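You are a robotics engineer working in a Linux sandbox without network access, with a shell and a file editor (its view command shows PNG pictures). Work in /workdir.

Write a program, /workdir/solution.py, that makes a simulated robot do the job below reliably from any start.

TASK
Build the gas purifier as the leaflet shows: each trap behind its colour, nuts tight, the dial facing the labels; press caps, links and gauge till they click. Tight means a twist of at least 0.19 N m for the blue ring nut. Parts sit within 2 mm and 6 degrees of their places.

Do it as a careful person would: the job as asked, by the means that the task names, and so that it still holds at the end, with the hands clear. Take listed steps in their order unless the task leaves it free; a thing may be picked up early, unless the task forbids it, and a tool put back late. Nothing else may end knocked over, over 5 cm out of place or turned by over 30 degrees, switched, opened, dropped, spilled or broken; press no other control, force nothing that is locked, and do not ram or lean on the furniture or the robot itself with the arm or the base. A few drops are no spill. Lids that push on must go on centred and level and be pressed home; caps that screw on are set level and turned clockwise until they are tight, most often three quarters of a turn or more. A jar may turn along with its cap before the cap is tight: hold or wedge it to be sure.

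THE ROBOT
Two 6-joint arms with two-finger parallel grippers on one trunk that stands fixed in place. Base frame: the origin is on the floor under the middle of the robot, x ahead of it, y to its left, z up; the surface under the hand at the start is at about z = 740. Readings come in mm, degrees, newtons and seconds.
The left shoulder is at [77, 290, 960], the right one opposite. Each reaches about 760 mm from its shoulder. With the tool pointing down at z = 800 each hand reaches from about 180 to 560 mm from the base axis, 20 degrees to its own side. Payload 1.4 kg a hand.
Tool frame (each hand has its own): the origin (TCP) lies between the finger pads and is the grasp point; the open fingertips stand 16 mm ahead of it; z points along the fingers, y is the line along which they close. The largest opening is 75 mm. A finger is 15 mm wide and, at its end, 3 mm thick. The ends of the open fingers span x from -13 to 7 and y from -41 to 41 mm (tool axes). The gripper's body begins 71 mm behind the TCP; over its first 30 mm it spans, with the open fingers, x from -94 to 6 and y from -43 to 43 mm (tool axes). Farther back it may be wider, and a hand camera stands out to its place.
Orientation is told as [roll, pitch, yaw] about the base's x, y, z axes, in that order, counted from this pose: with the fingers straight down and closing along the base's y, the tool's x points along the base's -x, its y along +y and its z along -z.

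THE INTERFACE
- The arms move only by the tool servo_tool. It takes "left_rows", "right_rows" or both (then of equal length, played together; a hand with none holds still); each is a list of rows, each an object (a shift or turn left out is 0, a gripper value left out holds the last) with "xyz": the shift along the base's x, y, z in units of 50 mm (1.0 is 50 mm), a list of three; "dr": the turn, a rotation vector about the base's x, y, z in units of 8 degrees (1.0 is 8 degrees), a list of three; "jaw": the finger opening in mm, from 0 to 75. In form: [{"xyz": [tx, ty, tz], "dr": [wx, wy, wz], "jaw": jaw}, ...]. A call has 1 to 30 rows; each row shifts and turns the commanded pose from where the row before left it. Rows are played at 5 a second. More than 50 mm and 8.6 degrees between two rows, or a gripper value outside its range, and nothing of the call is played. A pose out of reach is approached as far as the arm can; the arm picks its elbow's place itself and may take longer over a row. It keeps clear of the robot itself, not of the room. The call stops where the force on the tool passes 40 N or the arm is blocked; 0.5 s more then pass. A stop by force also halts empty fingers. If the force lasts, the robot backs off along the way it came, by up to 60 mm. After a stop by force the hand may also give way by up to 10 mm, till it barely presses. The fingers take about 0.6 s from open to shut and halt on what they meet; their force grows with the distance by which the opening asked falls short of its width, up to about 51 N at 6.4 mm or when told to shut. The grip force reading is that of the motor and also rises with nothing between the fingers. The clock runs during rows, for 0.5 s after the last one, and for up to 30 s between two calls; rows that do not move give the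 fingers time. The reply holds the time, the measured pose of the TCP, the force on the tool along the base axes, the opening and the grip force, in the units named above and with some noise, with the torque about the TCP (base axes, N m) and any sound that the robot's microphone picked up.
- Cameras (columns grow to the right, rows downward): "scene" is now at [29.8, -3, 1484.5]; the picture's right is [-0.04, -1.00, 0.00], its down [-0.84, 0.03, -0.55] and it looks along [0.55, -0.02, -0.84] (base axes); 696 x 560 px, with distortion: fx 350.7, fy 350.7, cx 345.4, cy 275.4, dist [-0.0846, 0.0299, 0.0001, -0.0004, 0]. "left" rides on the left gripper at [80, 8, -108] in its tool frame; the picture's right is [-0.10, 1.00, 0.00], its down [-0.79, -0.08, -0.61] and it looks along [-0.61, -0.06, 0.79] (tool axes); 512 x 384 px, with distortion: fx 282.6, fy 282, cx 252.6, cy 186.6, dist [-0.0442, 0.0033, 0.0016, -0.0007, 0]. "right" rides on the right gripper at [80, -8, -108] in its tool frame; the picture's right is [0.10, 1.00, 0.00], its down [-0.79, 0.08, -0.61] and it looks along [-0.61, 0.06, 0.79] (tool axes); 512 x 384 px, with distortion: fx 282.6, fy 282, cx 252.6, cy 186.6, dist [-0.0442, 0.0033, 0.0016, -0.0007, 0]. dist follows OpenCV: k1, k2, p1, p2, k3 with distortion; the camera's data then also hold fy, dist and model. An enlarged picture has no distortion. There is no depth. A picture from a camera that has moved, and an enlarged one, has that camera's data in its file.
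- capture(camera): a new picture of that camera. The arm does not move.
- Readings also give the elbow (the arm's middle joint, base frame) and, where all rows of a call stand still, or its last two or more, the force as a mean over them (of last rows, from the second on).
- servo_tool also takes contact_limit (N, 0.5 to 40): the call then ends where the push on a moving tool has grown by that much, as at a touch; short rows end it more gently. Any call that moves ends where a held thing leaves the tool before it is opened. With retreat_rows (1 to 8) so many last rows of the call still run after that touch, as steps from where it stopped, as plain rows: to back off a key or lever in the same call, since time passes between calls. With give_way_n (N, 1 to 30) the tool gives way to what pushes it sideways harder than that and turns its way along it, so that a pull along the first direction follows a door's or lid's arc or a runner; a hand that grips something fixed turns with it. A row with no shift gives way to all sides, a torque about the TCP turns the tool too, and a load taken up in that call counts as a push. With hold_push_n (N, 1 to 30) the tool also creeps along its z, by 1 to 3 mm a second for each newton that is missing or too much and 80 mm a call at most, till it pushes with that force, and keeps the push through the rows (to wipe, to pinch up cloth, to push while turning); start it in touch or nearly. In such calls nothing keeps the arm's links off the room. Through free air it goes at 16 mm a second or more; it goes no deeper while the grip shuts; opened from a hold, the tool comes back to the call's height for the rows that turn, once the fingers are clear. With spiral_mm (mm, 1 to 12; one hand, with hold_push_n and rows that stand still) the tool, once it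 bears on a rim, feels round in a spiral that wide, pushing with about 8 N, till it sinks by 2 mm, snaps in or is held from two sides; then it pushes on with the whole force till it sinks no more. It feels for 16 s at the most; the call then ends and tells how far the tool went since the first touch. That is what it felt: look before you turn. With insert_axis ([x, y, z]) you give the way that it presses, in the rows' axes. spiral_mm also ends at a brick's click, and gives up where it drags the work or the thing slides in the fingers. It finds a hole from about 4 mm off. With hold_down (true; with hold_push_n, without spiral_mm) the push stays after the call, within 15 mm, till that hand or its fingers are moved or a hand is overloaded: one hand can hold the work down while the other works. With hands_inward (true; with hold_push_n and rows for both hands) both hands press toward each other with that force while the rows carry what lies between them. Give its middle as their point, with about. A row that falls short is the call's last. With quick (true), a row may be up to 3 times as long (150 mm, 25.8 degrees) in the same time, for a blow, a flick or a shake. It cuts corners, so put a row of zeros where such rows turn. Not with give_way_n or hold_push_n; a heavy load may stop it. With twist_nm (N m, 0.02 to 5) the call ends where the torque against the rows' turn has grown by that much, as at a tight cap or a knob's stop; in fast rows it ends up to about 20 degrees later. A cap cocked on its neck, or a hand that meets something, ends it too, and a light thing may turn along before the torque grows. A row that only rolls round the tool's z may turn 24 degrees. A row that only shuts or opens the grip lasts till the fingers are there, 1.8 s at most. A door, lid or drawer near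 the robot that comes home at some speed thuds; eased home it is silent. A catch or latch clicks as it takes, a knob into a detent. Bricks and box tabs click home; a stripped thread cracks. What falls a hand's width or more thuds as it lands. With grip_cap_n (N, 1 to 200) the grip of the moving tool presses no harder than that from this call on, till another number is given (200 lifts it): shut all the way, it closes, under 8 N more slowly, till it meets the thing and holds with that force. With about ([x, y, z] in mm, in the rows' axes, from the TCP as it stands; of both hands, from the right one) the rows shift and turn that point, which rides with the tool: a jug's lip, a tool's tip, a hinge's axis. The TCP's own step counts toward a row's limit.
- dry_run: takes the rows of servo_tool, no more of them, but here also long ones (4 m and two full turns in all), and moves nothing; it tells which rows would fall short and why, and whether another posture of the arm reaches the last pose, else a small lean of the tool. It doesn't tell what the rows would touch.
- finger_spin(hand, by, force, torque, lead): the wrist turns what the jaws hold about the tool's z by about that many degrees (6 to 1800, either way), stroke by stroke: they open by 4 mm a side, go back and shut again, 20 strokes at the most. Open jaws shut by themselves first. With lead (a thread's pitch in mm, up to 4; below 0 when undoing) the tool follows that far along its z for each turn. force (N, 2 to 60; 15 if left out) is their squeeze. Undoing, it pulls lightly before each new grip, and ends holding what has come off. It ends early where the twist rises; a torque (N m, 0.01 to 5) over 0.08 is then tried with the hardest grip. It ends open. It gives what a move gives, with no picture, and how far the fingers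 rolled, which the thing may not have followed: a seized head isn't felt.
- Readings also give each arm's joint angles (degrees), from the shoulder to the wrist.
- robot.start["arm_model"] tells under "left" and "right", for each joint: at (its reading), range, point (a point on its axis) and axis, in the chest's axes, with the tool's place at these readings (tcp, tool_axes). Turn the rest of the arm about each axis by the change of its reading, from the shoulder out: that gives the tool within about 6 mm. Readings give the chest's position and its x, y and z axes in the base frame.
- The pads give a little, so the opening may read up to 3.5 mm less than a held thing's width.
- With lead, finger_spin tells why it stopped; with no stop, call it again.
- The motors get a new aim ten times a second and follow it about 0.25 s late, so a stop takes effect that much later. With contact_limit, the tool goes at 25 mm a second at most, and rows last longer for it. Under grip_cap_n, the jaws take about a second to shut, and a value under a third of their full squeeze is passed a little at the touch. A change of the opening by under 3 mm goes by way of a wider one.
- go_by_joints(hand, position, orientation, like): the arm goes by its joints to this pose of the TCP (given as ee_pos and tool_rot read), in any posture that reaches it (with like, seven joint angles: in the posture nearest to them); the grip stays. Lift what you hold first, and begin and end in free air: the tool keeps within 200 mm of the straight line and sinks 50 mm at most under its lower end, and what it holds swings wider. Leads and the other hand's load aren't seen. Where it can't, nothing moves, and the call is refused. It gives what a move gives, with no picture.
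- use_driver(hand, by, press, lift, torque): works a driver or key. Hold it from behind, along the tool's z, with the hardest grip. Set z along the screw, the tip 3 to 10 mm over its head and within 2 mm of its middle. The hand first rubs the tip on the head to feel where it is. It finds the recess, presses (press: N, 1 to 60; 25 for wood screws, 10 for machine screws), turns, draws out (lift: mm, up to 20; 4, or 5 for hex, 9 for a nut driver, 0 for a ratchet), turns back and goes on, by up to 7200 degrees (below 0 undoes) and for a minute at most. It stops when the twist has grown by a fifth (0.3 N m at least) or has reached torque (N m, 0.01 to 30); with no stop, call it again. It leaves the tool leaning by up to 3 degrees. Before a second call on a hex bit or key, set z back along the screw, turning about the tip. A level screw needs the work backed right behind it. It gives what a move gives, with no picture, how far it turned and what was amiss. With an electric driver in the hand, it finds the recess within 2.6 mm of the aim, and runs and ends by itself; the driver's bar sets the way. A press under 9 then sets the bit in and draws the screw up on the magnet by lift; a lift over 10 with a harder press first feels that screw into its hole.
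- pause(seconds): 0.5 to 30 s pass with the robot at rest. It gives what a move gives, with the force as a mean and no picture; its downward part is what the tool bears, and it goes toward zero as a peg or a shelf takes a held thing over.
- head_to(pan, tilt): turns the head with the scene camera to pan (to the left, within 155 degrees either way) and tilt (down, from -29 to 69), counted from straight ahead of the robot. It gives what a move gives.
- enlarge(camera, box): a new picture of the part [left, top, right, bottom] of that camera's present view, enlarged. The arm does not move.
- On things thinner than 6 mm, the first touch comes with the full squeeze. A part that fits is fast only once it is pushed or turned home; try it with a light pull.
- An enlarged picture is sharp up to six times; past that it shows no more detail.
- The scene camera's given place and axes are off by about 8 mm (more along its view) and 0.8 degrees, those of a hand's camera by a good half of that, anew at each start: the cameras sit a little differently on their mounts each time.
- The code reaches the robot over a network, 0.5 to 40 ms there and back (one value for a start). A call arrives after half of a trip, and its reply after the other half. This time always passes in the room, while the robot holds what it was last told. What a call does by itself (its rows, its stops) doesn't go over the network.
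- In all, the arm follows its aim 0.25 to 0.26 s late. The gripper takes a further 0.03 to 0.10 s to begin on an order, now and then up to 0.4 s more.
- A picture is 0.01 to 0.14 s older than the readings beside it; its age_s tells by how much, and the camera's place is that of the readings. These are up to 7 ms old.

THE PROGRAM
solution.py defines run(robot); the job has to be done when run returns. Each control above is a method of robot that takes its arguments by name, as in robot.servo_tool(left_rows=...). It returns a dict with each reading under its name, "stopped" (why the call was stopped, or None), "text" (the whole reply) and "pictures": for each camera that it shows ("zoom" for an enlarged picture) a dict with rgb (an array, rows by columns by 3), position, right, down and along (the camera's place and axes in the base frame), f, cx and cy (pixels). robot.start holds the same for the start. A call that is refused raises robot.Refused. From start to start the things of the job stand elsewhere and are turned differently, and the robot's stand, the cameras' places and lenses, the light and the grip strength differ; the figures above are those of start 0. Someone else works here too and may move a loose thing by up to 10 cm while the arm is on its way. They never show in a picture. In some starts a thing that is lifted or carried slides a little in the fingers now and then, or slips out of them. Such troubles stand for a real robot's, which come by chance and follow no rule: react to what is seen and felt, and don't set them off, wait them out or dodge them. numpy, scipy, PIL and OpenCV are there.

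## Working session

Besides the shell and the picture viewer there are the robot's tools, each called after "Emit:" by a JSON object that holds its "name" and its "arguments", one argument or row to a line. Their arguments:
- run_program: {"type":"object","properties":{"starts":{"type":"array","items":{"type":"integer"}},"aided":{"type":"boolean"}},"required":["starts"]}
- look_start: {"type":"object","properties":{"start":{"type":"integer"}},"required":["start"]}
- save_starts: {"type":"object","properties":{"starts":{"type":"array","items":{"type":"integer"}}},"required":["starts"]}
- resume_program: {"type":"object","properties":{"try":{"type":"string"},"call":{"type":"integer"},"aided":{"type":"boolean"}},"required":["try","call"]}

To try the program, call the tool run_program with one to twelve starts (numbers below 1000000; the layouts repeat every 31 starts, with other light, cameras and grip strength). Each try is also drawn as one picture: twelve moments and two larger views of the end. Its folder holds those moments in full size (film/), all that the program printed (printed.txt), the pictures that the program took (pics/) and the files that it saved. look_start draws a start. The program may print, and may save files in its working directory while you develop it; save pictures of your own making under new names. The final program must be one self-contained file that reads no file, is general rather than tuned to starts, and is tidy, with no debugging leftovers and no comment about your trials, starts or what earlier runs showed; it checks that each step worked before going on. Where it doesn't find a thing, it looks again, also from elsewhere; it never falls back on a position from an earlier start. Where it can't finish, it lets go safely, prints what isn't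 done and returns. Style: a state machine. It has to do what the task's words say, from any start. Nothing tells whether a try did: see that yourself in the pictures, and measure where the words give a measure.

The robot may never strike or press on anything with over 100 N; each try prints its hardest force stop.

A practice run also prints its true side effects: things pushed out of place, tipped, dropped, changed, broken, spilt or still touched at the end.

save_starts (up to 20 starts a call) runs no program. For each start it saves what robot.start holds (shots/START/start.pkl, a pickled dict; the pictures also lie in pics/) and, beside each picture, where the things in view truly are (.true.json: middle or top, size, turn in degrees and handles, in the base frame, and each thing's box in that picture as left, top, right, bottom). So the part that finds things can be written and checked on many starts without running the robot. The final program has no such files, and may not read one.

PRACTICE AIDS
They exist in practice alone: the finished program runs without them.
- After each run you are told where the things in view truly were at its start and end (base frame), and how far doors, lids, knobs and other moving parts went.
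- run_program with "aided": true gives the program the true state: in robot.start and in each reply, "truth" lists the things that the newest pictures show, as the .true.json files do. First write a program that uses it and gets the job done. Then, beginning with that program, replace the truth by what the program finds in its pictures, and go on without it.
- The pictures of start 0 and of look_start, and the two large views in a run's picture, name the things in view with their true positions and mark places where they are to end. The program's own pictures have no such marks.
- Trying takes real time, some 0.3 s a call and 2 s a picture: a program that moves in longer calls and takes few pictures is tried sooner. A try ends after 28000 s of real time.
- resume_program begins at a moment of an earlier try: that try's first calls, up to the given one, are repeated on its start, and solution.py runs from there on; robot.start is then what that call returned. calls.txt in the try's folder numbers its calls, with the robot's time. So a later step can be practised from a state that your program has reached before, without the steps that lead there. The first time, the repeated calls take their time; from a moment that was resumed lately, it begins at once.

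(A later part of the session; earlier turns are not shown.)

```bash
cd /workdir; cat src/10_geometry.py src/20_shape.py src/30_view.py
```

```text
import itertools

import cv2
import numpy as np
from scipy.spatial import ConvexHull
from scipy.spatial.transform import Rotation

# ---------------------------------------------------------------- geometry

EX, EY, EZ = np.eye(3)
DEG = np.pi / 180
norm = np.linalg.norm


def unit(v):
    v = np.asarray(v, float)
    return v / np.maximum(norm(v, axis=-1, keepdims=True), 1e-12)


def turn(vector):
    """Rotation matrix of a rotation vector."""
    return cv2.Rodrigues(np.asarray(vector, float))[0]


def turn_of(R):
    """Rotation vector of a rotation matrix."""
    return Rotation.from_matrix(R).as_rotvec()


def swing(a, b):
    """The smallest rotation that takes direction a to direction b."""
    a, b = unit(a), unit(b)
    axis = np.cross(a, b)
    if norm(axis) < 1e-9 and a @ b < 0:
        return turn(np.pi * unit(np.cross(a, EX if abs(a[0]) < 0.9 else EY)))
    return turn(unit(axis) * np.arctan2(norm(axis), a @ b))


def angle_between(a, b):
    return np.arccos(np.clip(unit(a) @ unit(b), -1, 1))


def wrap(angle):
    return (angle + np.pi) % (2 * np.pi) - np.pi


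def pose(R=np.eye(3), p=(0, 0, 0)):
    T = np.eye(4)
    T[:3, :3], T[:3, 3] = R, p
    return T


def shift(x, y=None, z=None):
    return pose(p=x if y is None else (x, y, z))


def spin(axis, angle):
    return pose(turn(np.asarray(axis) * angle))


def about(point, R):
    """The motion that turns by R about a point."""
    return pose(R, point - R @ point)


def screw(step, pivot):
    """The motion that turns by step[3:] about the pivot and shifts it by step[:3]."""
    return shift(step[:3]) @ about(pivot, turn(step[3:]))


def screw_of(motion, pivot):
    return np.r_[carry(motion, pivot) - pivot, turn_of(motion[:3, :3])]


def inverse(T):
    return pose(T[:3, :3].T, -T[:3, :3].T @ T[:3, 3])


def carry(T, points):
    return np.asarray(points, float) @ T[:3, :3].T + T[:3, 3]


def carry_all(poses, points):
    """The points under each of a stack of poses."""
    return points @ np.swapaxes(poses[..., :3, :3], -1, -2) + poses[..., None, :3, 3]


def heading(v):
    return np.arctan2(v[1], v[0])


# ---------------------------------------------------------------- shapes

class Shape:
    """The visible edges and the solids of a rigid thing, in its own frame."""

    def __init__(self, clear=False):
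        self.clear = clear
        self.points, self.tangents = np.zeros((0, 3)), np.zeros((0, 3))
        self.spine = np.zeros((0, 7))
        self.tubes = np.zeros((0, 9))
        self.hulls = []

    def edge(self, points, tangents):
        self.points = np.vstack([self.points, points])
        self.tangents = np.vstack([self.tangents, np.broadcast_to(tangents, np.shape(points))])

    def ring(self, radius, z, at=np.eye(4)):
        count = int(14.01 + 2 * radius)
        a = np.arange(count) * 2 * np.pi / count
        radial = np.c_[np.cos(a), np.sin(a), 0 * a]
        self.edge(carry(at, radius * radial + z * EZ), np.cross(EZ, radial) @ at[:3, :3].T)

    def line(self, a, b, step=3.0):
        a, b = np.asarray(a, float), np.asarray(b, float)
        count = max(2, int(norm(b - a) / step + 0.47))
        self.edge(a + np.outer((np.arange(count) + 0.5) / count, b - a), unit(b - a))

    def loop(self, corners, step=3.0):
        for a, b in zip(corners, np.roll(corners, -1, axis=0)):
            self.line(a, b, step)

    def flank(self, a, b, radius, step=2.5):
        """The two outlines of a cylinder, which depend on where it is seen from."""
        a, b = np.asarray(a, float), np.asarray(b, float)
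        count = max(1, int(norm(b - a) / step + 0.47))
        rows = [[*(a + (i + 0.5) / count * (b - a)), *unit(b - a), radius] for i in range(count)]
        self.spine = np.vstack([self.spine, rows])

    def tube(self, a, b, radius, bore=0.0):
        a, b = np.asarray(a, float), np.asarray(b, float)
        self.tubes = np.vstack([self.tubes, [*a, *unit(b - a), norm(b - a), radius, bore]])

    def hull(self, corners):
        self.hulls.append(np.unique(ConvexHull(corners).equations.round(5), axis=0))

    def turned(self, rings, flanks, tubes, at=np.eye(4)):
        """A turned piece: rings (r, z), flanks (r, z0, z1) and solids (r, bore, z0, z1)."""
        for radius, z in rings:
            self.ring(radius, z, at)
        for radius, z0, z1 in flanks:
            self.flank(carry(at, z0 * EZ), carry(at, z1 * EZ), radius)
        for radius, bore, z0, z1 in tubes:
            self.tube(carry(at, z0 * EZ), carry(at, z1 * EZ), radius, bore)
        return self

    def outline(self, eye):
        """Points and tangents of all edges as seen from eye, hidden ones included."""
        centre, axis, radius = self.spine[:, :3], self.spine[:, 3:6], self.spine[:, 6:]
        out = eye - centre
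        out -= axis * np.sum(out * axis, 1, keepdims=True)
        near = np.minimum(radius / np.maximum(norm(out, axis=1, keepdims=True), 1e-6), 1)
        out = unit(out)
        middle, aside = centre + radius * near * out, radius * np.sqrt(1 - near ** 2) * np.cross(axis, out)
        return (np.vstack([self.points, middle + aside, middle - aside]),
                np.vstack([self.tangents, axis, axis]))

    def hides(self, points, eye, grown=-0.15):
        """Which points have one of the solids between them and eye."""
        hidden = np.zeros(len(points), bool)
        if self.clear:
            return hidden
        rays = eye - points
        if len(self.tubes):
            foot, axis = self.tubes[:, :3], self.tubes[:, 3:6]
            length, radius, bore = self.tubes[:, 6:].T
            z0, dz = points @ axis.T - np.sum(foot * axis, 1), rays @ axis.T + 1e-9
            a = np.sum(rays ** 2, 1)[:, None] - dz ** 2 + 1e-6
            b = np.sum(points * rays, 1)[:, None] - rays @ foot.T - z0 * dz
            c = np.sum(points ** 2, 1)[:, None] - 2 * points @ foot.T + np.sum(foot ** 2, 1) - z0 ** 2
            ends = (-grown - z0) / dz, (length + grown - z0) / dz
            first, last = np.maximum(np.minimum(*ends), 0), np.minimum(np.maximum(*ends), 1)

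            def run_inside(r):
                half = np.sqrt(np.maximum(b * b - a * (c - r * r), 0))
                return np.maximum(np.minimum((half - b) / a, last) - np.maximum((-half - b) / a, first), 0)

            hollow = np.where(bore > 0, np.maximum(bore - grown, 0), 0)
            hidden |= (run_inside(radius + grown) - run_inside(hollow) > 1e-5).any(1)
        for planes in self.hulls:
            rate = rays @ planes[:, :3].T + 1e-9
            cross = (grown - points @ planes[:, :3].T - planes[:, 3]) / rate
            hidden |= (np.where(rate < 0, cross, 0).max(1, initial=0)
                       < np.where(rate > 0, cross, 1).min(1, initial=1))
        return hidden


def rectangle(x, y, half_x, half_y, z):
    return np.array([[x + i * half_x, y + j * half_y, z] for i, j in ((-1, -1), (1, -1), (1, 1), (-1, 1))])


def block(low, high):
    return np.array([[x, y, z] for x in (low[0], high[0]) for y in (low[1], high[1]) for z in (low[2], high[2])],
                    float)


# ---------------------------------------------------------------- pictures and edge fitting

class View:
    """An undistorted picture with the pose of its camera (x right, y down, z along the view)."""

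    def __init__(self, picture):
        self.rgb = np.ascontiguousarray(picture["rgb"], np.uint8)
        axes = np.c_[picture["right"], picture["down"], picture["along"]]
        self.given = pose(Rotation.from_matrix(axes).as_matrix(), picture["position"])
        self.pose = self.given
        self.f, self.centre = picture["f"], np.array([picture["cx"], picture["cy"]])
        self.size = np.array(self.rgb.shape[1::-1])
        self.screens = []
        self._tensor = None

    @property
    def eye(self):
        return self.pose[:3, 3]

    @property
    def tensor(self):
        """Products of the colour gradients, from which the contrast across any direction follows."""
        if self._tensor is None:
            image = cv2.GaussianBlur(self.rgb.astype(np.float32), (0, 0), 0.8)
            gx = cv2.Scharr(image, -1, 1, 0, scale=1 / 32)
            gy = cv2.Scharr(image, -1, 0, 1, scale=1 / 32)
            total = np.ones((1, 3), np.float32)
            self._tensor = cv2.merge([cv2.transform(g, total) for g in (gx * gx, gx * gy, gy * gy)])
            self.grain = float(np.sqrt(np.percentile(self._tensor[::4, ::4, 0] + self._tensor[::4, ::4, 2], 40)))
        return self._tensor

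    def project(self, points):
        local = carry(inverse(self.pose), points)
        return self.centre + self.f * local[..., :2] / np.maximum(local[..., 2:], 1e-3)

    def shows(self, points, border=3):
        pixels = self.project(points)
        return ((pixels > border) & (pixels < self.size - 1 - border)).all(-1)

    def rays(self, pixels):
        flat = (np.asarray(pixels, float) - self.centre) / self.f
        return unit(np.concatenate([flat, np.ones_like(flat[..., :1])], -1) @ self.pose[:3, :3].T)

    def on_level(self, pixels, z):
        rays = self.rays(pixels)
        return self.eye + rays * (z - self.eye[2]) / rays[..., 2:]

    def normals(self, points, tangents):
        pixels = self.project(points)
        along = unit(self.project(points + 0.05 * tangents) - pixels)
        return pixels, np.c_[-along[:, 1], along[:, 0]]

    def edges_near(self, pixels, normals, reach, keep=5):
        """Offsets and strengths (0 to 1) of the edges that cross each normal within reach pixels."""
        steps = np.arange(-reach - 1, reach + 2)
        spots = (pixels[:, None] + steps[None, :, None] * normals[:, None]).astype(np.float32)
        xx, xy, yy = np.moveaxis(cv2.remap(self.tensor, spots, None, cv2.INTER_LINEAR), 2, 0)
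        nx, ny = normals[:, :1], normals[:, 1:]
        across = nx * nx * xx + 2 * nx * ny * xy + ny * ny * yy
        contrast = np.sqrt(np.maximum(across, 0))
        before, here, after = contrast[:, :-2], contrast[:, 1:-1], contrast[:, 2:]
        facing = np.clip(1 - 5 * (1 - across / (xx + yy + 1e-6)), 0, 1)[:, 1:-1]
        strength = ((here > before) & (here >= after)) * facing * here ** 2 / (here ** 2 + (1 + 2 * self.grain) ** 2)
        offset = steps[1:-1] + 0.5 * (after - before) / np.maximum(2 * here - before - after, 1e-6) * (strength > 0)
        best = np.argsort(-strength * (1 - 0.5 * np.abs(offset) / (reach + 1)), 1)[:, :keep]
        return np.take_along_axis(offset, best, 1), np.take_along_axis(strength, best, 1)

    def best_shifts(self, pixels, normals, reach, count=1):
        """Picture shifts within reach pixels at which the given edges meet most edges of the picture."""
        cell = 2 if reach < 40 else 3
        xx, xy, yy = cv2.split(self.tensor)
        scale = xx + yy + (2 + 3 * self.grain) ** 2
        field = cv2.resize(cv2.merge([(xx - yy) / scale, 2 * xy / scale]), None, fx=1 / cell, fy=1 / cell,
                           interpolation=cv2.INTER_AREA)
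        stencil = np.zeros_like(field)
        col, row = np.clip((pixels + 0.5) // cell, 0, np.array(field.shape[1::-1]) - 1).astype(int).T
        nx, ny = normals.T
        np.add.at(stencil, (row, col), np.c_[nx * nx - ny * ny, 2 * nx * ny])
        pad = int(reach / cell) + 1
        field = cv2.copyMakeBorder(field, pad, pad, pad, pad, cv2.BORDER_CONSTANT)
        score = cv2.GaussianBlur(cv2.matchTemplate(field, stencil, cv2.TM_CCORR), (0, 0), 1.0)
        rows, cols = np.nonzero(score == cv2.dilate(score, np.ones((5, 5))))
        order = np.argsort(-score[rows, cols])[:count]
        return (np.c_[cols[order], rows[order]] - pad) * float(cell)


def visible_edges(view, bodies, screens=()):
    """Edge points and tangents of (shape, pose) bodies that neither they nor the screens hide."""
    points, tangents = [np.zeros((0, 3))], [np.zeros((0, 3))]
    for shape, T in bodies:
        P, D = shape.outline(carry(inverse(T), view.eye))
        P = carry(T, P)
        seen = view.shows(P)
        points.append(P[seen])
        tangents.append(D[seen] @ T[:3, :3].T)
    points, tangents = np.vstack(points), np.vstack(tangents)
    for group, grown in ((bodies, -0.15), (screens, 0.3), (view.screens, 1.5)):
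        for shape, T in group:
            back = inverse(T)
            seen = ~shape.hides(carry(back, points), carry(back, view.eye), grown)
            points, tangents = points[seen], tangents[seen]
    return points, tangents


def belief(mm, degrees, axes=np.eye(3)):
    """Information matrix of a pose that is known to so many mm and degrees along the given axes."""
    spread = np.r_[np.broadcast_to(mm, 3), np.broadcast_to(degrees, 3) * DEG]
    frame = np.kron(np.eye(2), axes)
    return frame @ np.diag(spread ** -2.0) @ frame.T


class Fit:
    """A rigid motion that lays model edges on picture edges, with the share of edges that it meets."""

    def __init__(self, motion, score, count, information):
        self.motion, self.score, self.count, self.information = motion, score, count, information


def align(sightings, pivot, prior, start=np.eye(4), widths=(6, 3, 1.5, 0.8)):
    """Moves edges (view, points, tangents) rigidly onto the pictures' edges, from coarse to fine."""
    motion, information, met = start, prior, np.zeros(0)
    sightings = [s for s in sightings if len(s[1])]
    if not sightings:
        return Fit(motion, 0.0, 0, prior)
    for width in widths:
        found = []
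        for view, points, tangents in sightings:
            pixels, normals = view.normals(carry(motion, points), tangents @ motion[:3, :3].T)
            found.append((pixels, normals, *view.edges_near(pixels, normals, int(2.5 * width + 1.5))))
        for _ in range(4):
            centre = carry(motion, pivot)
            information = prior.copy()
            pull = -prior @ screw_of(motion, pivot)
            met = []
            for (view, points, _), (pixels, normals, offset, strength) in zip(sightings, found):
                moved = carry(motion, points)
                miss = offset - np.sum((view.project(moved) - pixels) * normals, 1)[:, None]
                likely = strength * np.exp(-0.5 * (miss / width) ** 2)
                total = likely.sum(1)
                error = np.sum(likely * miss, 1) / (total + 1e-9)
                weight = total / (total + 0.25) / (1.5 * width) ** 2
                J = pixel_rates(view, moved, normals, centre)
                information += (J * weight[:, None]).T @ J
                pull += J.T @ (weight * error)
                met.append((strength * np.exp(-0.5 * (miss / max(width, 1.2)) ** 2)).max(1))
            motion = screw(np.linalg.solve(information, pull), centre) @ motion
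    met = np.concatenate(met)
    return Fit(motion, float(met.mean()), len(met), information)


def pixel_rates(view, points, directions, pivot):
    """How fast points move along picture directions under a small shift and turn about the pivot."""
    local = carry(inverse(view.pose), points)
    flat = local[:, :2] / local[:, 2:]
    slope = (np.c_[directions, -np.sum(directions * flat, 1)] * view.f / local[:, 2:]) @ view.pose[:3, :3].T
    return np.c_[slope, np.cross(points - pivot, slope)]


def seek(sightings, pivot, prior, count=3):
    """Like align, but tries every likely place that the prior allows in the first picture."""
    sightings = [s for s in sightings if len(s[1]) > 5]
    if not sightings:
        return Fit(np.eye(4), 0.0, 0, prior)
    view, points, tangents = sightings[0]
    spread = np.linalg.inv(prior)
    middle = pixel_rates(view, np.tile(points.mean(0), (2, 1)), np.eye(2), pivot)
    wander = middle @ spread @ middle.T
    gain = spread @ middle.T @ np.linalg.inv(wander + np.eye(2))
    reach = min(2.8 * np.sqrt(np.linalg.eigvalsh(wander)[-1]), 110)
    root = np.linalg.cholesky(spread - gain @ middle @ spread + 1e-12 * np.eye(6))
    rates = pixel_rates(view, points, view.normals(points, tangents)[1], pivot)
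    _, sizes, ways = np.linalg.svd(rates @ root / np.sqrt(len(points)), full_matrices=False)
    fits = []
    for k in (0,) if sizes[0] < 3 else (0, -1.3, 1.3) if sizes[0] < 8 else (0, -0.9, 0.9, -1.8, 1.8):
        step = k * root @ ways[0]
        start = screw(step, pivot)
        shifts = np.zeros((1, 2)) if reach < 7 else view.best_shifts(
            *view.normals(carry(start, points), tangents @ start[:3, :3].T), reach, count)
        fits += [align(sightings, pivot, prior, screw(step + gain @ s, pivot), (4, 2, 1.2)) for s in shifts]

    def merit(fit):
        step = screw_of(fit.motion, pivot)
        return fit.score - 0.003 * step @ prior @ step

    return align(sightings, pivot, prior, max(fits, key=merit).motion, (1.2, 0.8))
```

```bash
cd /workdir; cat src/40_kinematics.py src/45_arm.py
```

```text
# ---------------------------------------------------------------- the arms' kinematics and the hand's form

TABLE = 740.0
UPPER_ARM, FOREARM, CRANK = 264.0, np.hypot(245, 60), np.arctan2(245, 60)
WRIST, HAND, HAND_OFFSET = 74.0, 166.3, 44.0
LOWEST = np.radians([-130, -85, -68, -88, -88, -118])
HIGHEST = np.radians([130, 115, 84, 88, 88, 118])
STIFFNESS = 1000.0 * np.array([80, 80, 80, 10, 10, 10])
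FRICTION = np.radians([0.25, 0.75, 0.45, 0.35, 0.3, 0.3])
RUN_UP = np.radians([1.1, 1.8, 1.5, 1.6, 2.2, 1.6])
FINGERS_DOWN = np.diag([-1.0, 1, -1])
TIP, PALM, WIDEST = 16.3, -62.5, 75.0


def chain(sign, q):
    """Axes of the six joints, points on them and the tool's pose, for one or many sets of angles."""
    a = np.moveaxis(np.asarray(q, float), -1, 0)[..., None]
    out, side = np.cos(a[0]) * EX + np.sin(a[0]) * EY, np.cos(a[0]) * EY - np.sin(a[0]) * EX

    def leaning(angle):
        return np.sin(angle) * out + np.cos(angle) * EZ

    root = np.array([60, 300 * sign, 960]) + 0 * out
    shoulder = root + 20 * out
    elbow = shoulder + UPPER_ARM * leaning(a[1])
    wrist = elbow + FOREARM * leaning(a[1] + a[2] + CRANK)
    up, ahead = leaning(a[1] + a[2] + a[3]), leaning(a[1] + a[2] + a[3] + np.pi / 2)
    knuckle = wrist + WRIST * ahead
    z, across = np.cos(a[4]) * ahead + np.sin(a[4]) * side, np.cos(a[4]) * side - np.sin(a[4]) * ahead
    x, y = np.sin(a[5]) * across - np.cos(a[5]) * up, np.cos(a[5]) * across + np.sin(a[5]) * up
    T = np.zeros(out.shape[:-1] + (4, 4))
    T[..., :3, :], T[..., 3, 3] = np.stack([x, y, z, knuckle + HAND * z + HAND_OFFSET * x], -1), 1
    return (np.stack([EZ + 0 * out, side, side, side, up, z], -2),
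            np.stack([root, shoulder, elbow, wrist, knuckle, knuckle], -2), T)


def fold(out, up):
    """Shoulder and elbow angles that bring the wrist so far out and up, or as near as they can."""
    bend = np.arccos(np.clip((out ** 2 + up ** 2 - UPPER_ARM ** 2 - FOREARM ** 2) / (2 * UPPER_ARM * FOREARM), -1, 1))
    return np.arctan2(out, up) - np.arctan2(FOREARM * np.sin(bend), UPPER_ARM + FOREARM * np.cos(bend)), bend - CRANK


def solve(sign, T):
    """Joint angles for one or many tool poses; a pose out of reach gets angles beyond the limits."""
    x, y, z, tcp = np.moveaxis(T[..., :3, :], (-1, -2), (0, 1))
    knuckle = tcp - HAND * z - HAND_OFFSET * x
    dx, dy, dz = knuckle[0] - 60, knuckle[1] - 300 * sign, knuckle[2] - 960
    base = np.arctan2(dy, dx)
    x_side, y_side, z_side = (np.cos(base) * v[1] - np.sin(base) * v[0] for v in (x, y, z))
    pitch = np.arctan2(-z[2], np.cos(base) * z[0] + np.sin(base) * z[1])
    shoulder, elbow = fold(np.hypot(dx, dy) - 20 - WRIST * np.cos(pitch), dz + WRIST * np.sin(pitch))
    return np.stack([base, shoulder, elbow, pitch - shoulder - elbow, np.arcsin(np.clip(z_side, -1, 1)),
                     np.arctan2(x_side, y_side)], -1)


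def leeway(q):
    """The angle by which the joints stay within their limits."""
    return np.minimum(q - LOWEST, HIGHEST - q).min(-1)


def raised(q, height, inward=0.0):
    """Joint angles with the wrist higher up and drawn in, and the hand turned as little as can be."""
    out = UPPER_ARM * np.sin(q[1]) + FOREARM * np.sin(q[1] + q[2] + CRANK) - inward
    up = UPPER_ARM * np.cos(q[1]) + FOREARM * np.cos(q[1] + q[2] + CRANK) + height
    shoulder, elbow = fold(np.clip(out, 130, np.sqrt(max(512 ** 2 - up ** 2, 130 ** 2))), up)
    wrist = np.clip(q[1] + q[2] + q[3] - shoulder - elbow, LOWEST[3] + 2 * DEG, HIGHEST[3] - 2 * DEG)
    return np.array([q[0], shoulder, elbow, wrist, q[4], q[5]])


def leaning_hand(azimuth, pitch, roll=0.0):
    """The tool's axes when it points down, leaning by pitch toward the azimuth."""
    return spin(EZ, azimuth) @ spin(EY, -pitch) @ spin(EZ, roll) @ pose(FINGERS_DOWN)


FINGER_SECTIONS = np.array([(TIP, -5, 3), (12, -8, 3.7), (6, -13, 4.8), (-2, -19, 6.2), (-11, -24, 8), (-23, -32, 13),
                            (-35, -40, 18), (-48, -51, 24), (PALM, -60, 26)])
CAMERA_BOX = carry(shift(85, 0, -114) @ spin(EY, -37.7 * DEG), block((-21, -22, -12), (21, 22, 12)))


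def finger_shape(side):
    """A finger whose pad lies in the tool's plane y = 0."""
    shape = Shape()
    mirror = np.array([1, side, 1])
    for a, b, step in (((7, 2.86, 15.5), (7, 7.67, -10.85), 1.5), ((7, 7.67, -10.85), (7, 22.9, -47), 1.5),
                       ((-5.7, 0.1, 15), (-18.1, 0.1, 0), 1.5), ((-18.1, 0.1, 0), (-34.6, 0.1, -27), 1.5),
                       ((6, 0.3, TIP), (-1, 0.3, TIP), 0.7), ((7, 0.9, TIP), (7, 2.1, TIP), 0.2)):
        shape.line(mirror * a, mirror * b, step)
    if side > 0:
        shape.line((7, 6, -60.3), (7, 23, -60.3), 1.5)
    for sections in (FINGER_SECTIONS[[0, 3, 4]], FINGER_SECTIONS[[4, 7, 8]]):
        shape.hull(mirror * [(x, y, z) for z, back, thick in sections for x in (back, 7) for y in (0, thick)])
    return shape


def body_shape():
    shape = Shape()
    shape.hull(block((-94, -48, -100), (7, 48, -60)))
    shape.hull(CAMERA_BOX)
    shape.tube((-44, 0, -100), (-44, 0, -200), 36)
    shape.tube((85, 0, -130), (-20, 0, -125), 20)
    return shape


def hand_balls():
    """Balls that outline the hand: x, y, z, radius, and the side of the finger that carries each."""
    balls = [(x, side * y, z, 0, side) for side in (-1, 1) for z, back, thick in FINGER_SECTIONS
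             for x in np.linspace(back, 7, 3 if z > -10 else 4) for y in (0, thick)]
    balls += [(x, y, PALM, 0, 0) for x in (7, -12, -30, -50, -70) for y in np.linspace(-45, 45, 7)]
    balls += [(-80, y, -70, 14, 0) for y in (-30, 0, 30)]
    balls += [(x, y, -88, 20, 0) for x in (-12, -44, -74) for y in (-26, 26)]
    balls += [(-44, 0, z, 38, 0) for z in (-115, -145, -175)]
    balls += [(x, 0, -130, 20, 0) for x in (10, 40, 70)]
    balls += [(*(a + b) / 2, 2, 0) for i, a in enumerate(CAMERA_BOX) for b in CAMERA_BOX[i:] if norm(a - b) < 52]
    return np.unique(np.round(balls, 2), axis=0)


FINGERS = {side: finger_shape(side) for side in (-1, 1)}
BODY = body_shape()
HAND_BALLS = hand_balls()


def hand_outline(gap):
    """The hand's balls (x, y, z, radius) at an opening."""
    return HAND_BALLS[:, :4] + np.outer(HAND_BALLS[:, 4], (0, gap / 2, 0, 0))


# ---------------------------------------------------------------- moving an arm

class Setback(Exception):
    """A step did not work; the state machine looks again and goes on from what it finds."""


class Link:
    """The line to the robot: keeps the newest readings and the sounds heard."""

    def __init__(self, robot):
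        self.robot, self.readings, self.sounds = robot, dict(robot.start), []

    def call(self, name, **arguments):
        try:
            reply = getattr(self.robot, name)(**arguments)
        except self.robot.Refused as refusal:
            raise Setback(f"{name} was refused: {refusal}") from None
        self.readings.update(reply)
        self.sounds += [sound for sound in ("click", "thud", "crack") if sound in reply["text"]]
        return reply

    def zoom(self, camera, wide, points, most):
        """An enlarged picture that shows the points; wide tells where they lie in the camera's full view."""
        lens = self.robot.start["pictures"][camera]
        size = np.array(lens["rgb"].shape[1::-1])
        local = carry(inverse(wide), points)
        flat = np.clip(local[:, :2] / np.maximum(local[:, 2:], 1), -1.3, 1.3)
        r2 = np.sum(flat ** 2, 1, keepdims=True)
        pixels = (lens["cx"], lens["cy"]) + lens["f"] * flat * (1 + lens["dist"][0] * r2 + lens["dist"][1] * r2 ** 2)
        half = size / 2 * np.clip((np.ptp(pixels, axis=0) / size).max(), 1 / most, 1)
        middle = np.clip((pixels.min(0) + pixels.max(0)) / 2, half, size - half)
        box = np.round(np.r_[middle - half, middle + half]).astype(int).tolist()
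        return View(self.call("enlarge", camera=camera, box=box)["pictures"]["zoom"])


class Arm:
    """An arm with a running estimate of where its hand and camera truly are, and of its joints' friction."""

    def __init__(self, link, side):
        self.link, self.side, self.sign = link, side, 1 if side == "left" else -1
        self.base, self.offsets = np.eye(4), np.zeros(6)
        self.mount = inverse(self.read_pose) @ View(link.robot.start["pictures"][side]).given
        self.doubt = np.diag(np.r_[12, 12, 4, np.radians([0.2, 0.2, 1, 1.2, 1.2, 1.2, 3, 3, 3]),
                                   6, 6, 6, np.radians([0.5, 0.5, 0.5])] ** 2)
        self.fixed_at = self.q
        self.aim, self.jaw = None, WIDEST
        self.home = np.radians([62 * self.sign, -12, 0, 80, 0, 0])

    def reading(self, name):
        return np.array(self.link.readings[f"{self.side}_{name}"], float)

    @property
    def read_pose(self):
        R = Rotation.from_euler("xyz", self.reading("tool_rot"), degrees=True).as_matrix()
        return pose(R @ FINGERS_DOWN, self.reading("ee_pos"))

    @property
    def q(self):
        return solve(self.sign, self.read_pose)

    @property
    def gap(self):
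        return float(self.reading("finger_gap"))

    @property
    def tool(self):
        return self.tool_at(self.q)

    @property
    def root(self):
        return carry(self.base, (60, 300 * self.sign, 960))

    def tool_at(self, q):
        return self.base @ chain(self.sign, q + self.offsets)[2]

    def joints_for(self, T):
        return solve(self.sign, inverse(self.base) @ T) - self.offsets

    def jacobian(self, q, point):
        axes, points, _ = chain(self.sign, q + self.offsets)
        axes, points = axes @ self.base[:3, :3].T, carry(self.base, points)
        return np.c_[np.cross(axes, point - points), axes].T

    def balls(self, q, gap, held=np.zeros((0, 4))):
        """Balls (x, y, z, radius) round the hand, what it holds and the forearm, for many joint angles."""
        _, points, T = chain(self.sign, q + self.offsets)
        hand = np.vstack([hand_outline(gap), held])
        shares = np.array([[0, 0.5, 0.5], [0, 1, 0], [0.2, 0.8, 0], [0.4, 0.6, 0], [0.7, 0.3, 0]])
        centres = carry(self.base, np.concatenate([carry_all(T, hand[:, :3]), shares @ points[..., 2:5, :]], -2))
        radii = np.broadcast_to(np.r_[hand[:, 3], 42, 42, 45, 50, 50][:, None], centres.shape[:-1] + (1,))
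        return np.concatenate([centres, radii], -1)

    def screens(self, whole=True):
        """The solids of the hand, and of the whole arm, as they may hide things from a camera."""
        T = self.tool
        bodies = [(FINGERS[side], T @ shift(0, side * self.gap / 2, 0)) for side in FINGERS]
        limbs = Shape()
        if not whole:
            limbs.hulls = BODY.hulls[:1]
            return bodies + [(limbs, T)]
        points = chain(self.sign, self.q + self.offsets)[1]
        for a, b in zip(points[1:4], points[2:5]):
            limbs.tube(a - 30 * unit(b - a), b + 30 * unit(b - a), 45)
        return bodies + [(BODY, T), (limbs, self.base)]

    # ---- seeing

    def look(self, points=None, most=3.0):
        """A picture of the hand's camera: its full view, or enlarged round the given points."""
        camera = self.tool @ self.mount
        if points is None:
            points, most = carry(camera, [EZ]), 1
        view = self.link.zoom(self.side, camera, points, most)
        view.pose, view.screens = camera, self.screens(whole=False)
        return view

    def absorb(self, rates, view, points, tangents, least):
        """Fits edges of known place and corrects the estimate; rates tells how it moves the camera."""
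        expected = rates @ self.doubt @ rates.T + np.linalg.inv(belief(0.1, 0.03))
        prior = np.linalg.inv(expected)
        fit = seek([(view, points, tangents)], view.eye, prior)
        if fit.score < least or fit.count < 60:
            return False
        gain = self.doubt @ rates.T @ prior
        self.doubt = self.doubt - gain @ (expected - np.linalg.inv(fit.information)) @ gain.T
        return gain, inverse(fit.motion) @ view.pose

    def correct(self, step):
        self.base = screw(step[:6], self.root) @ self.base
        self.offsets = self.offsets + step[6:12]
        self.mount = screw(step[12:], self.mount[:3, 3]) @ self.mount

    def find_fingers(self):
        """Learns how the camera sits on the hand from where it sees the fingers."""
        view = self.look()
        view.pose = self.mount
        points = np.vstack([FINGERS[side].points + side * self.gap / 2 * EY for side in FINGERS])
        tangents = np.vstack([finger.tangents for finger in FINGERS.values()])
        seen = view.shows(points)
        found = self.absorb(np.eye(18)[12:], view, points[seen], tangents[seen], 0.4)
        if found:
            self.correct(found[0] @ screw_of(found[1] @ inverse(self.mount), view.eye))
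        return bool(found)

    def fix(self, landmarks, others=(), least=0.33):
        """Learns where the hand truly is from a picture of landmarks; returns that picture or None."""
        q, view = self.q, self.look()
        drift = np.r_[0.7, 0.7, 0.7, np.radians([0, 0, 0, 0.2, 0.08, 0.08, 0.2, 0.2, 0.2]), np.zeros(6)]
        self.doubt = self.doubt + np.diag(drift ** 2) * np.clip(norm(q - self.fixed_at) / (40 * DEG), 0.15, 1)
        self.fixed_at = q
        rates = np.c_[np.eye(6), self.jacobian(q, view.eye), np.kron(np.eye(2), self.tool[:3, :3])]
        rates[:3, 3:6] = np.cross(np.eye(3), view.eye - self.root).T
        found = self.absorb(rates, view, *visible_edges(view, landmarks, others), least)
        if not found:
            return None
        for _ in range(3):
            self.correct(found[0] @ screw_of(found[1] @ inverse(view.pose), view.eye))
            view.pose = self.tool @ self.mount
        view.screens = self.screens(whole=False)
        return view

    # ---- moving

    def take_aim(self):
        """Sets the commanded pose to where the hand is, so that it is known again."""
        self.aim = self.read_pose
        self.link.call("go_by_joints", hand=self.side, position=self.reading("ee_pos").tolist(),
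                       orientation=self.reading("tool_rot").tolist())

    def play(self, commands, jaw=None, rest=0):
        """Sends joint commands as rows, then sets the opening and waits so many rows."""
        rows = []
        for T in chain(self.sign, np.clip(commands, LOWEST - 3 * DEG, HIGHEST))[2] if len(commands) else ():
            step = screw_of(T @ inverse(self.aim), self.aim[:3, 3]) / np.repeat([50, 8 * DEG], 3)
            count = int(max(norm(step[:3]), norm(step[3:])) / 0.98) + 1
            rows += [{"xyz": (step[:3] / count).tolist(), "dr": (step[3:] / count).tolist()}] * count
            self.aim = T
        if jaw is not None:
            self.jaw = float(np.clip(jaw, 0, WIDEST))
            rows.append({"jaw": self.jaw})
        rows += [{}] * rest
        for first in range(0, len(rows), 30):
            reply = self.link.call("servo_tool", **{f"{self.side}_rows": rows[first:first + 30]})
            if reply["stopped"] or "out of reach" in reply["text"]:
                self.aim = None
                raise Setback(reply["stopped"] or reply["text"].splitlines()[-1])

    def follow(self, path, loads=None, jaw=None, rest=0):
        """Moves through joint angles, one set a row, leading each joint by its friction and its load."""
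        if self.aim is None:
            self.take_aim()
        previous = self.q
        lag = solve(self.sign, self.aim) - previous
        lead = np.clip(lag, -FRICTION, FRICTION)
        strain, commands = lag - lead, []
        for i, q in enumerate(path):
            lead = np.clip(lead + 3 * (q - previous), -FRICTION, FRICTION)
            share = min((i + 1) / min(len(path), 4), 1)
            commands.append(q + lead + (1 - share) * strain + share * (0 if loads is None else loads[i]))
            previous = q
        self.play(np.array(commands), jaw, rest)

    def line(self, T, speed, begin=None):
        """Joint angles along the straight way to a tool pose, at about so many mm a row."""
        begin = self.tool if begin is None else begin
        step = screw_of(T @ inverse(begin), begin[:3, 3])
        count = int(max(norm(step[:3]), 250 * norm(step[3:])) / speed) + 1
        shares = np.arange(1, count + 1) / count
        if speed > 8:
            shares = np.r_[shares[:-1], 1 - 0.3 / count, 1]
        return self.joints_for(np.array([screw(share * step, begin[:3, 3]) @ begin for share in shares]))

    def glide(self, T, speed=15.0, **how):
        """Moves the tool straight to a pose."""
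        path = self.line(T, speed)
        if leeway(path).min() < min(leeway(self.q), 0) - 1.5 * DEG:
            raise Setback("the straight way is out of reach")
        self.follow(path, **how)

    def sweep(self, corners, pace=1.0):
        """Moves through joint angles at travelling speed, easing in and out."""
        corners = np.vstack([self.q, corners])
        fine = np.vstack([np.linspace(a, b, 12, endpoint=False) for a, b in zip(corners, corners[1:])] + [corners[-1]])
        T = self.tool_at(fine)
        rows = np.maximum(norm(np.diff(T[:, :3, 3], axis=0), axis=1) / 46,
                          norm(np.diff(T[:, :3, :3], axis=0), axis=(1, 2)) / np.sqrt(2) / (7.2 * DEG)) / pace
        along = np.r_[0, np.cumsum(rows + 1e-9)]
        count = int(along[-1] + 3)
        speed = np.minimum(np.minimum(np.arange(count) + 0.7, np.arange(count)[::-1] + 0.5) / 2, 1)
        stations = np.cumsum(speed) / speed.sum() * along[-1]
        self.follow(np.array([np.interp(stations, along, joint) for joint in fine.T]).T)

    def run_up(self, T, deeper=0.0):
        """Backs off upward and comes down to a pose, always alike, so that what it misses by repeats."""
        q = self.joints_for(T)
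        up = self.joints_for(shift(0, 0, 10) @ T) - q
        sense = np.r_[1, np.sign(up[1:4]), -1, 1]
        back = sense * np.maximum(1.7 * np.abs(up), RUN_UP)
        depths = np.linspace(-10, deeper, int(3.5 + deeper / 3.3) + 1)
        down = self.joints_for(np.array([shift(0, 0, -depth) @ T for depth in depths]))
        way = np.vstack([q + [up + 2 * sense * FRICTION, back + sense * FRICTION, back + sense * FRICTION,
                              (back + up) / 2], down])
        self.play(way - sense * FRICTION, rest=1)

    def loads(self, path, force, point, twist=0.0):
        """Joint leads that make a point in the tool's frame push with a force and twist about the vertical."""
        wrench = np.r_[force, 0, 0, 1000 * twist]
        return [self.jacobian(q, carry(self.tool_at(q), point)).T @ wrench / STIFFNESS for q in path]

    def open(self, gap):
        self.play((), gap)

    def relax(self):
        """Takes all push and twist off the hand where it stands."""
        self.follow([self.q] * 3)
```

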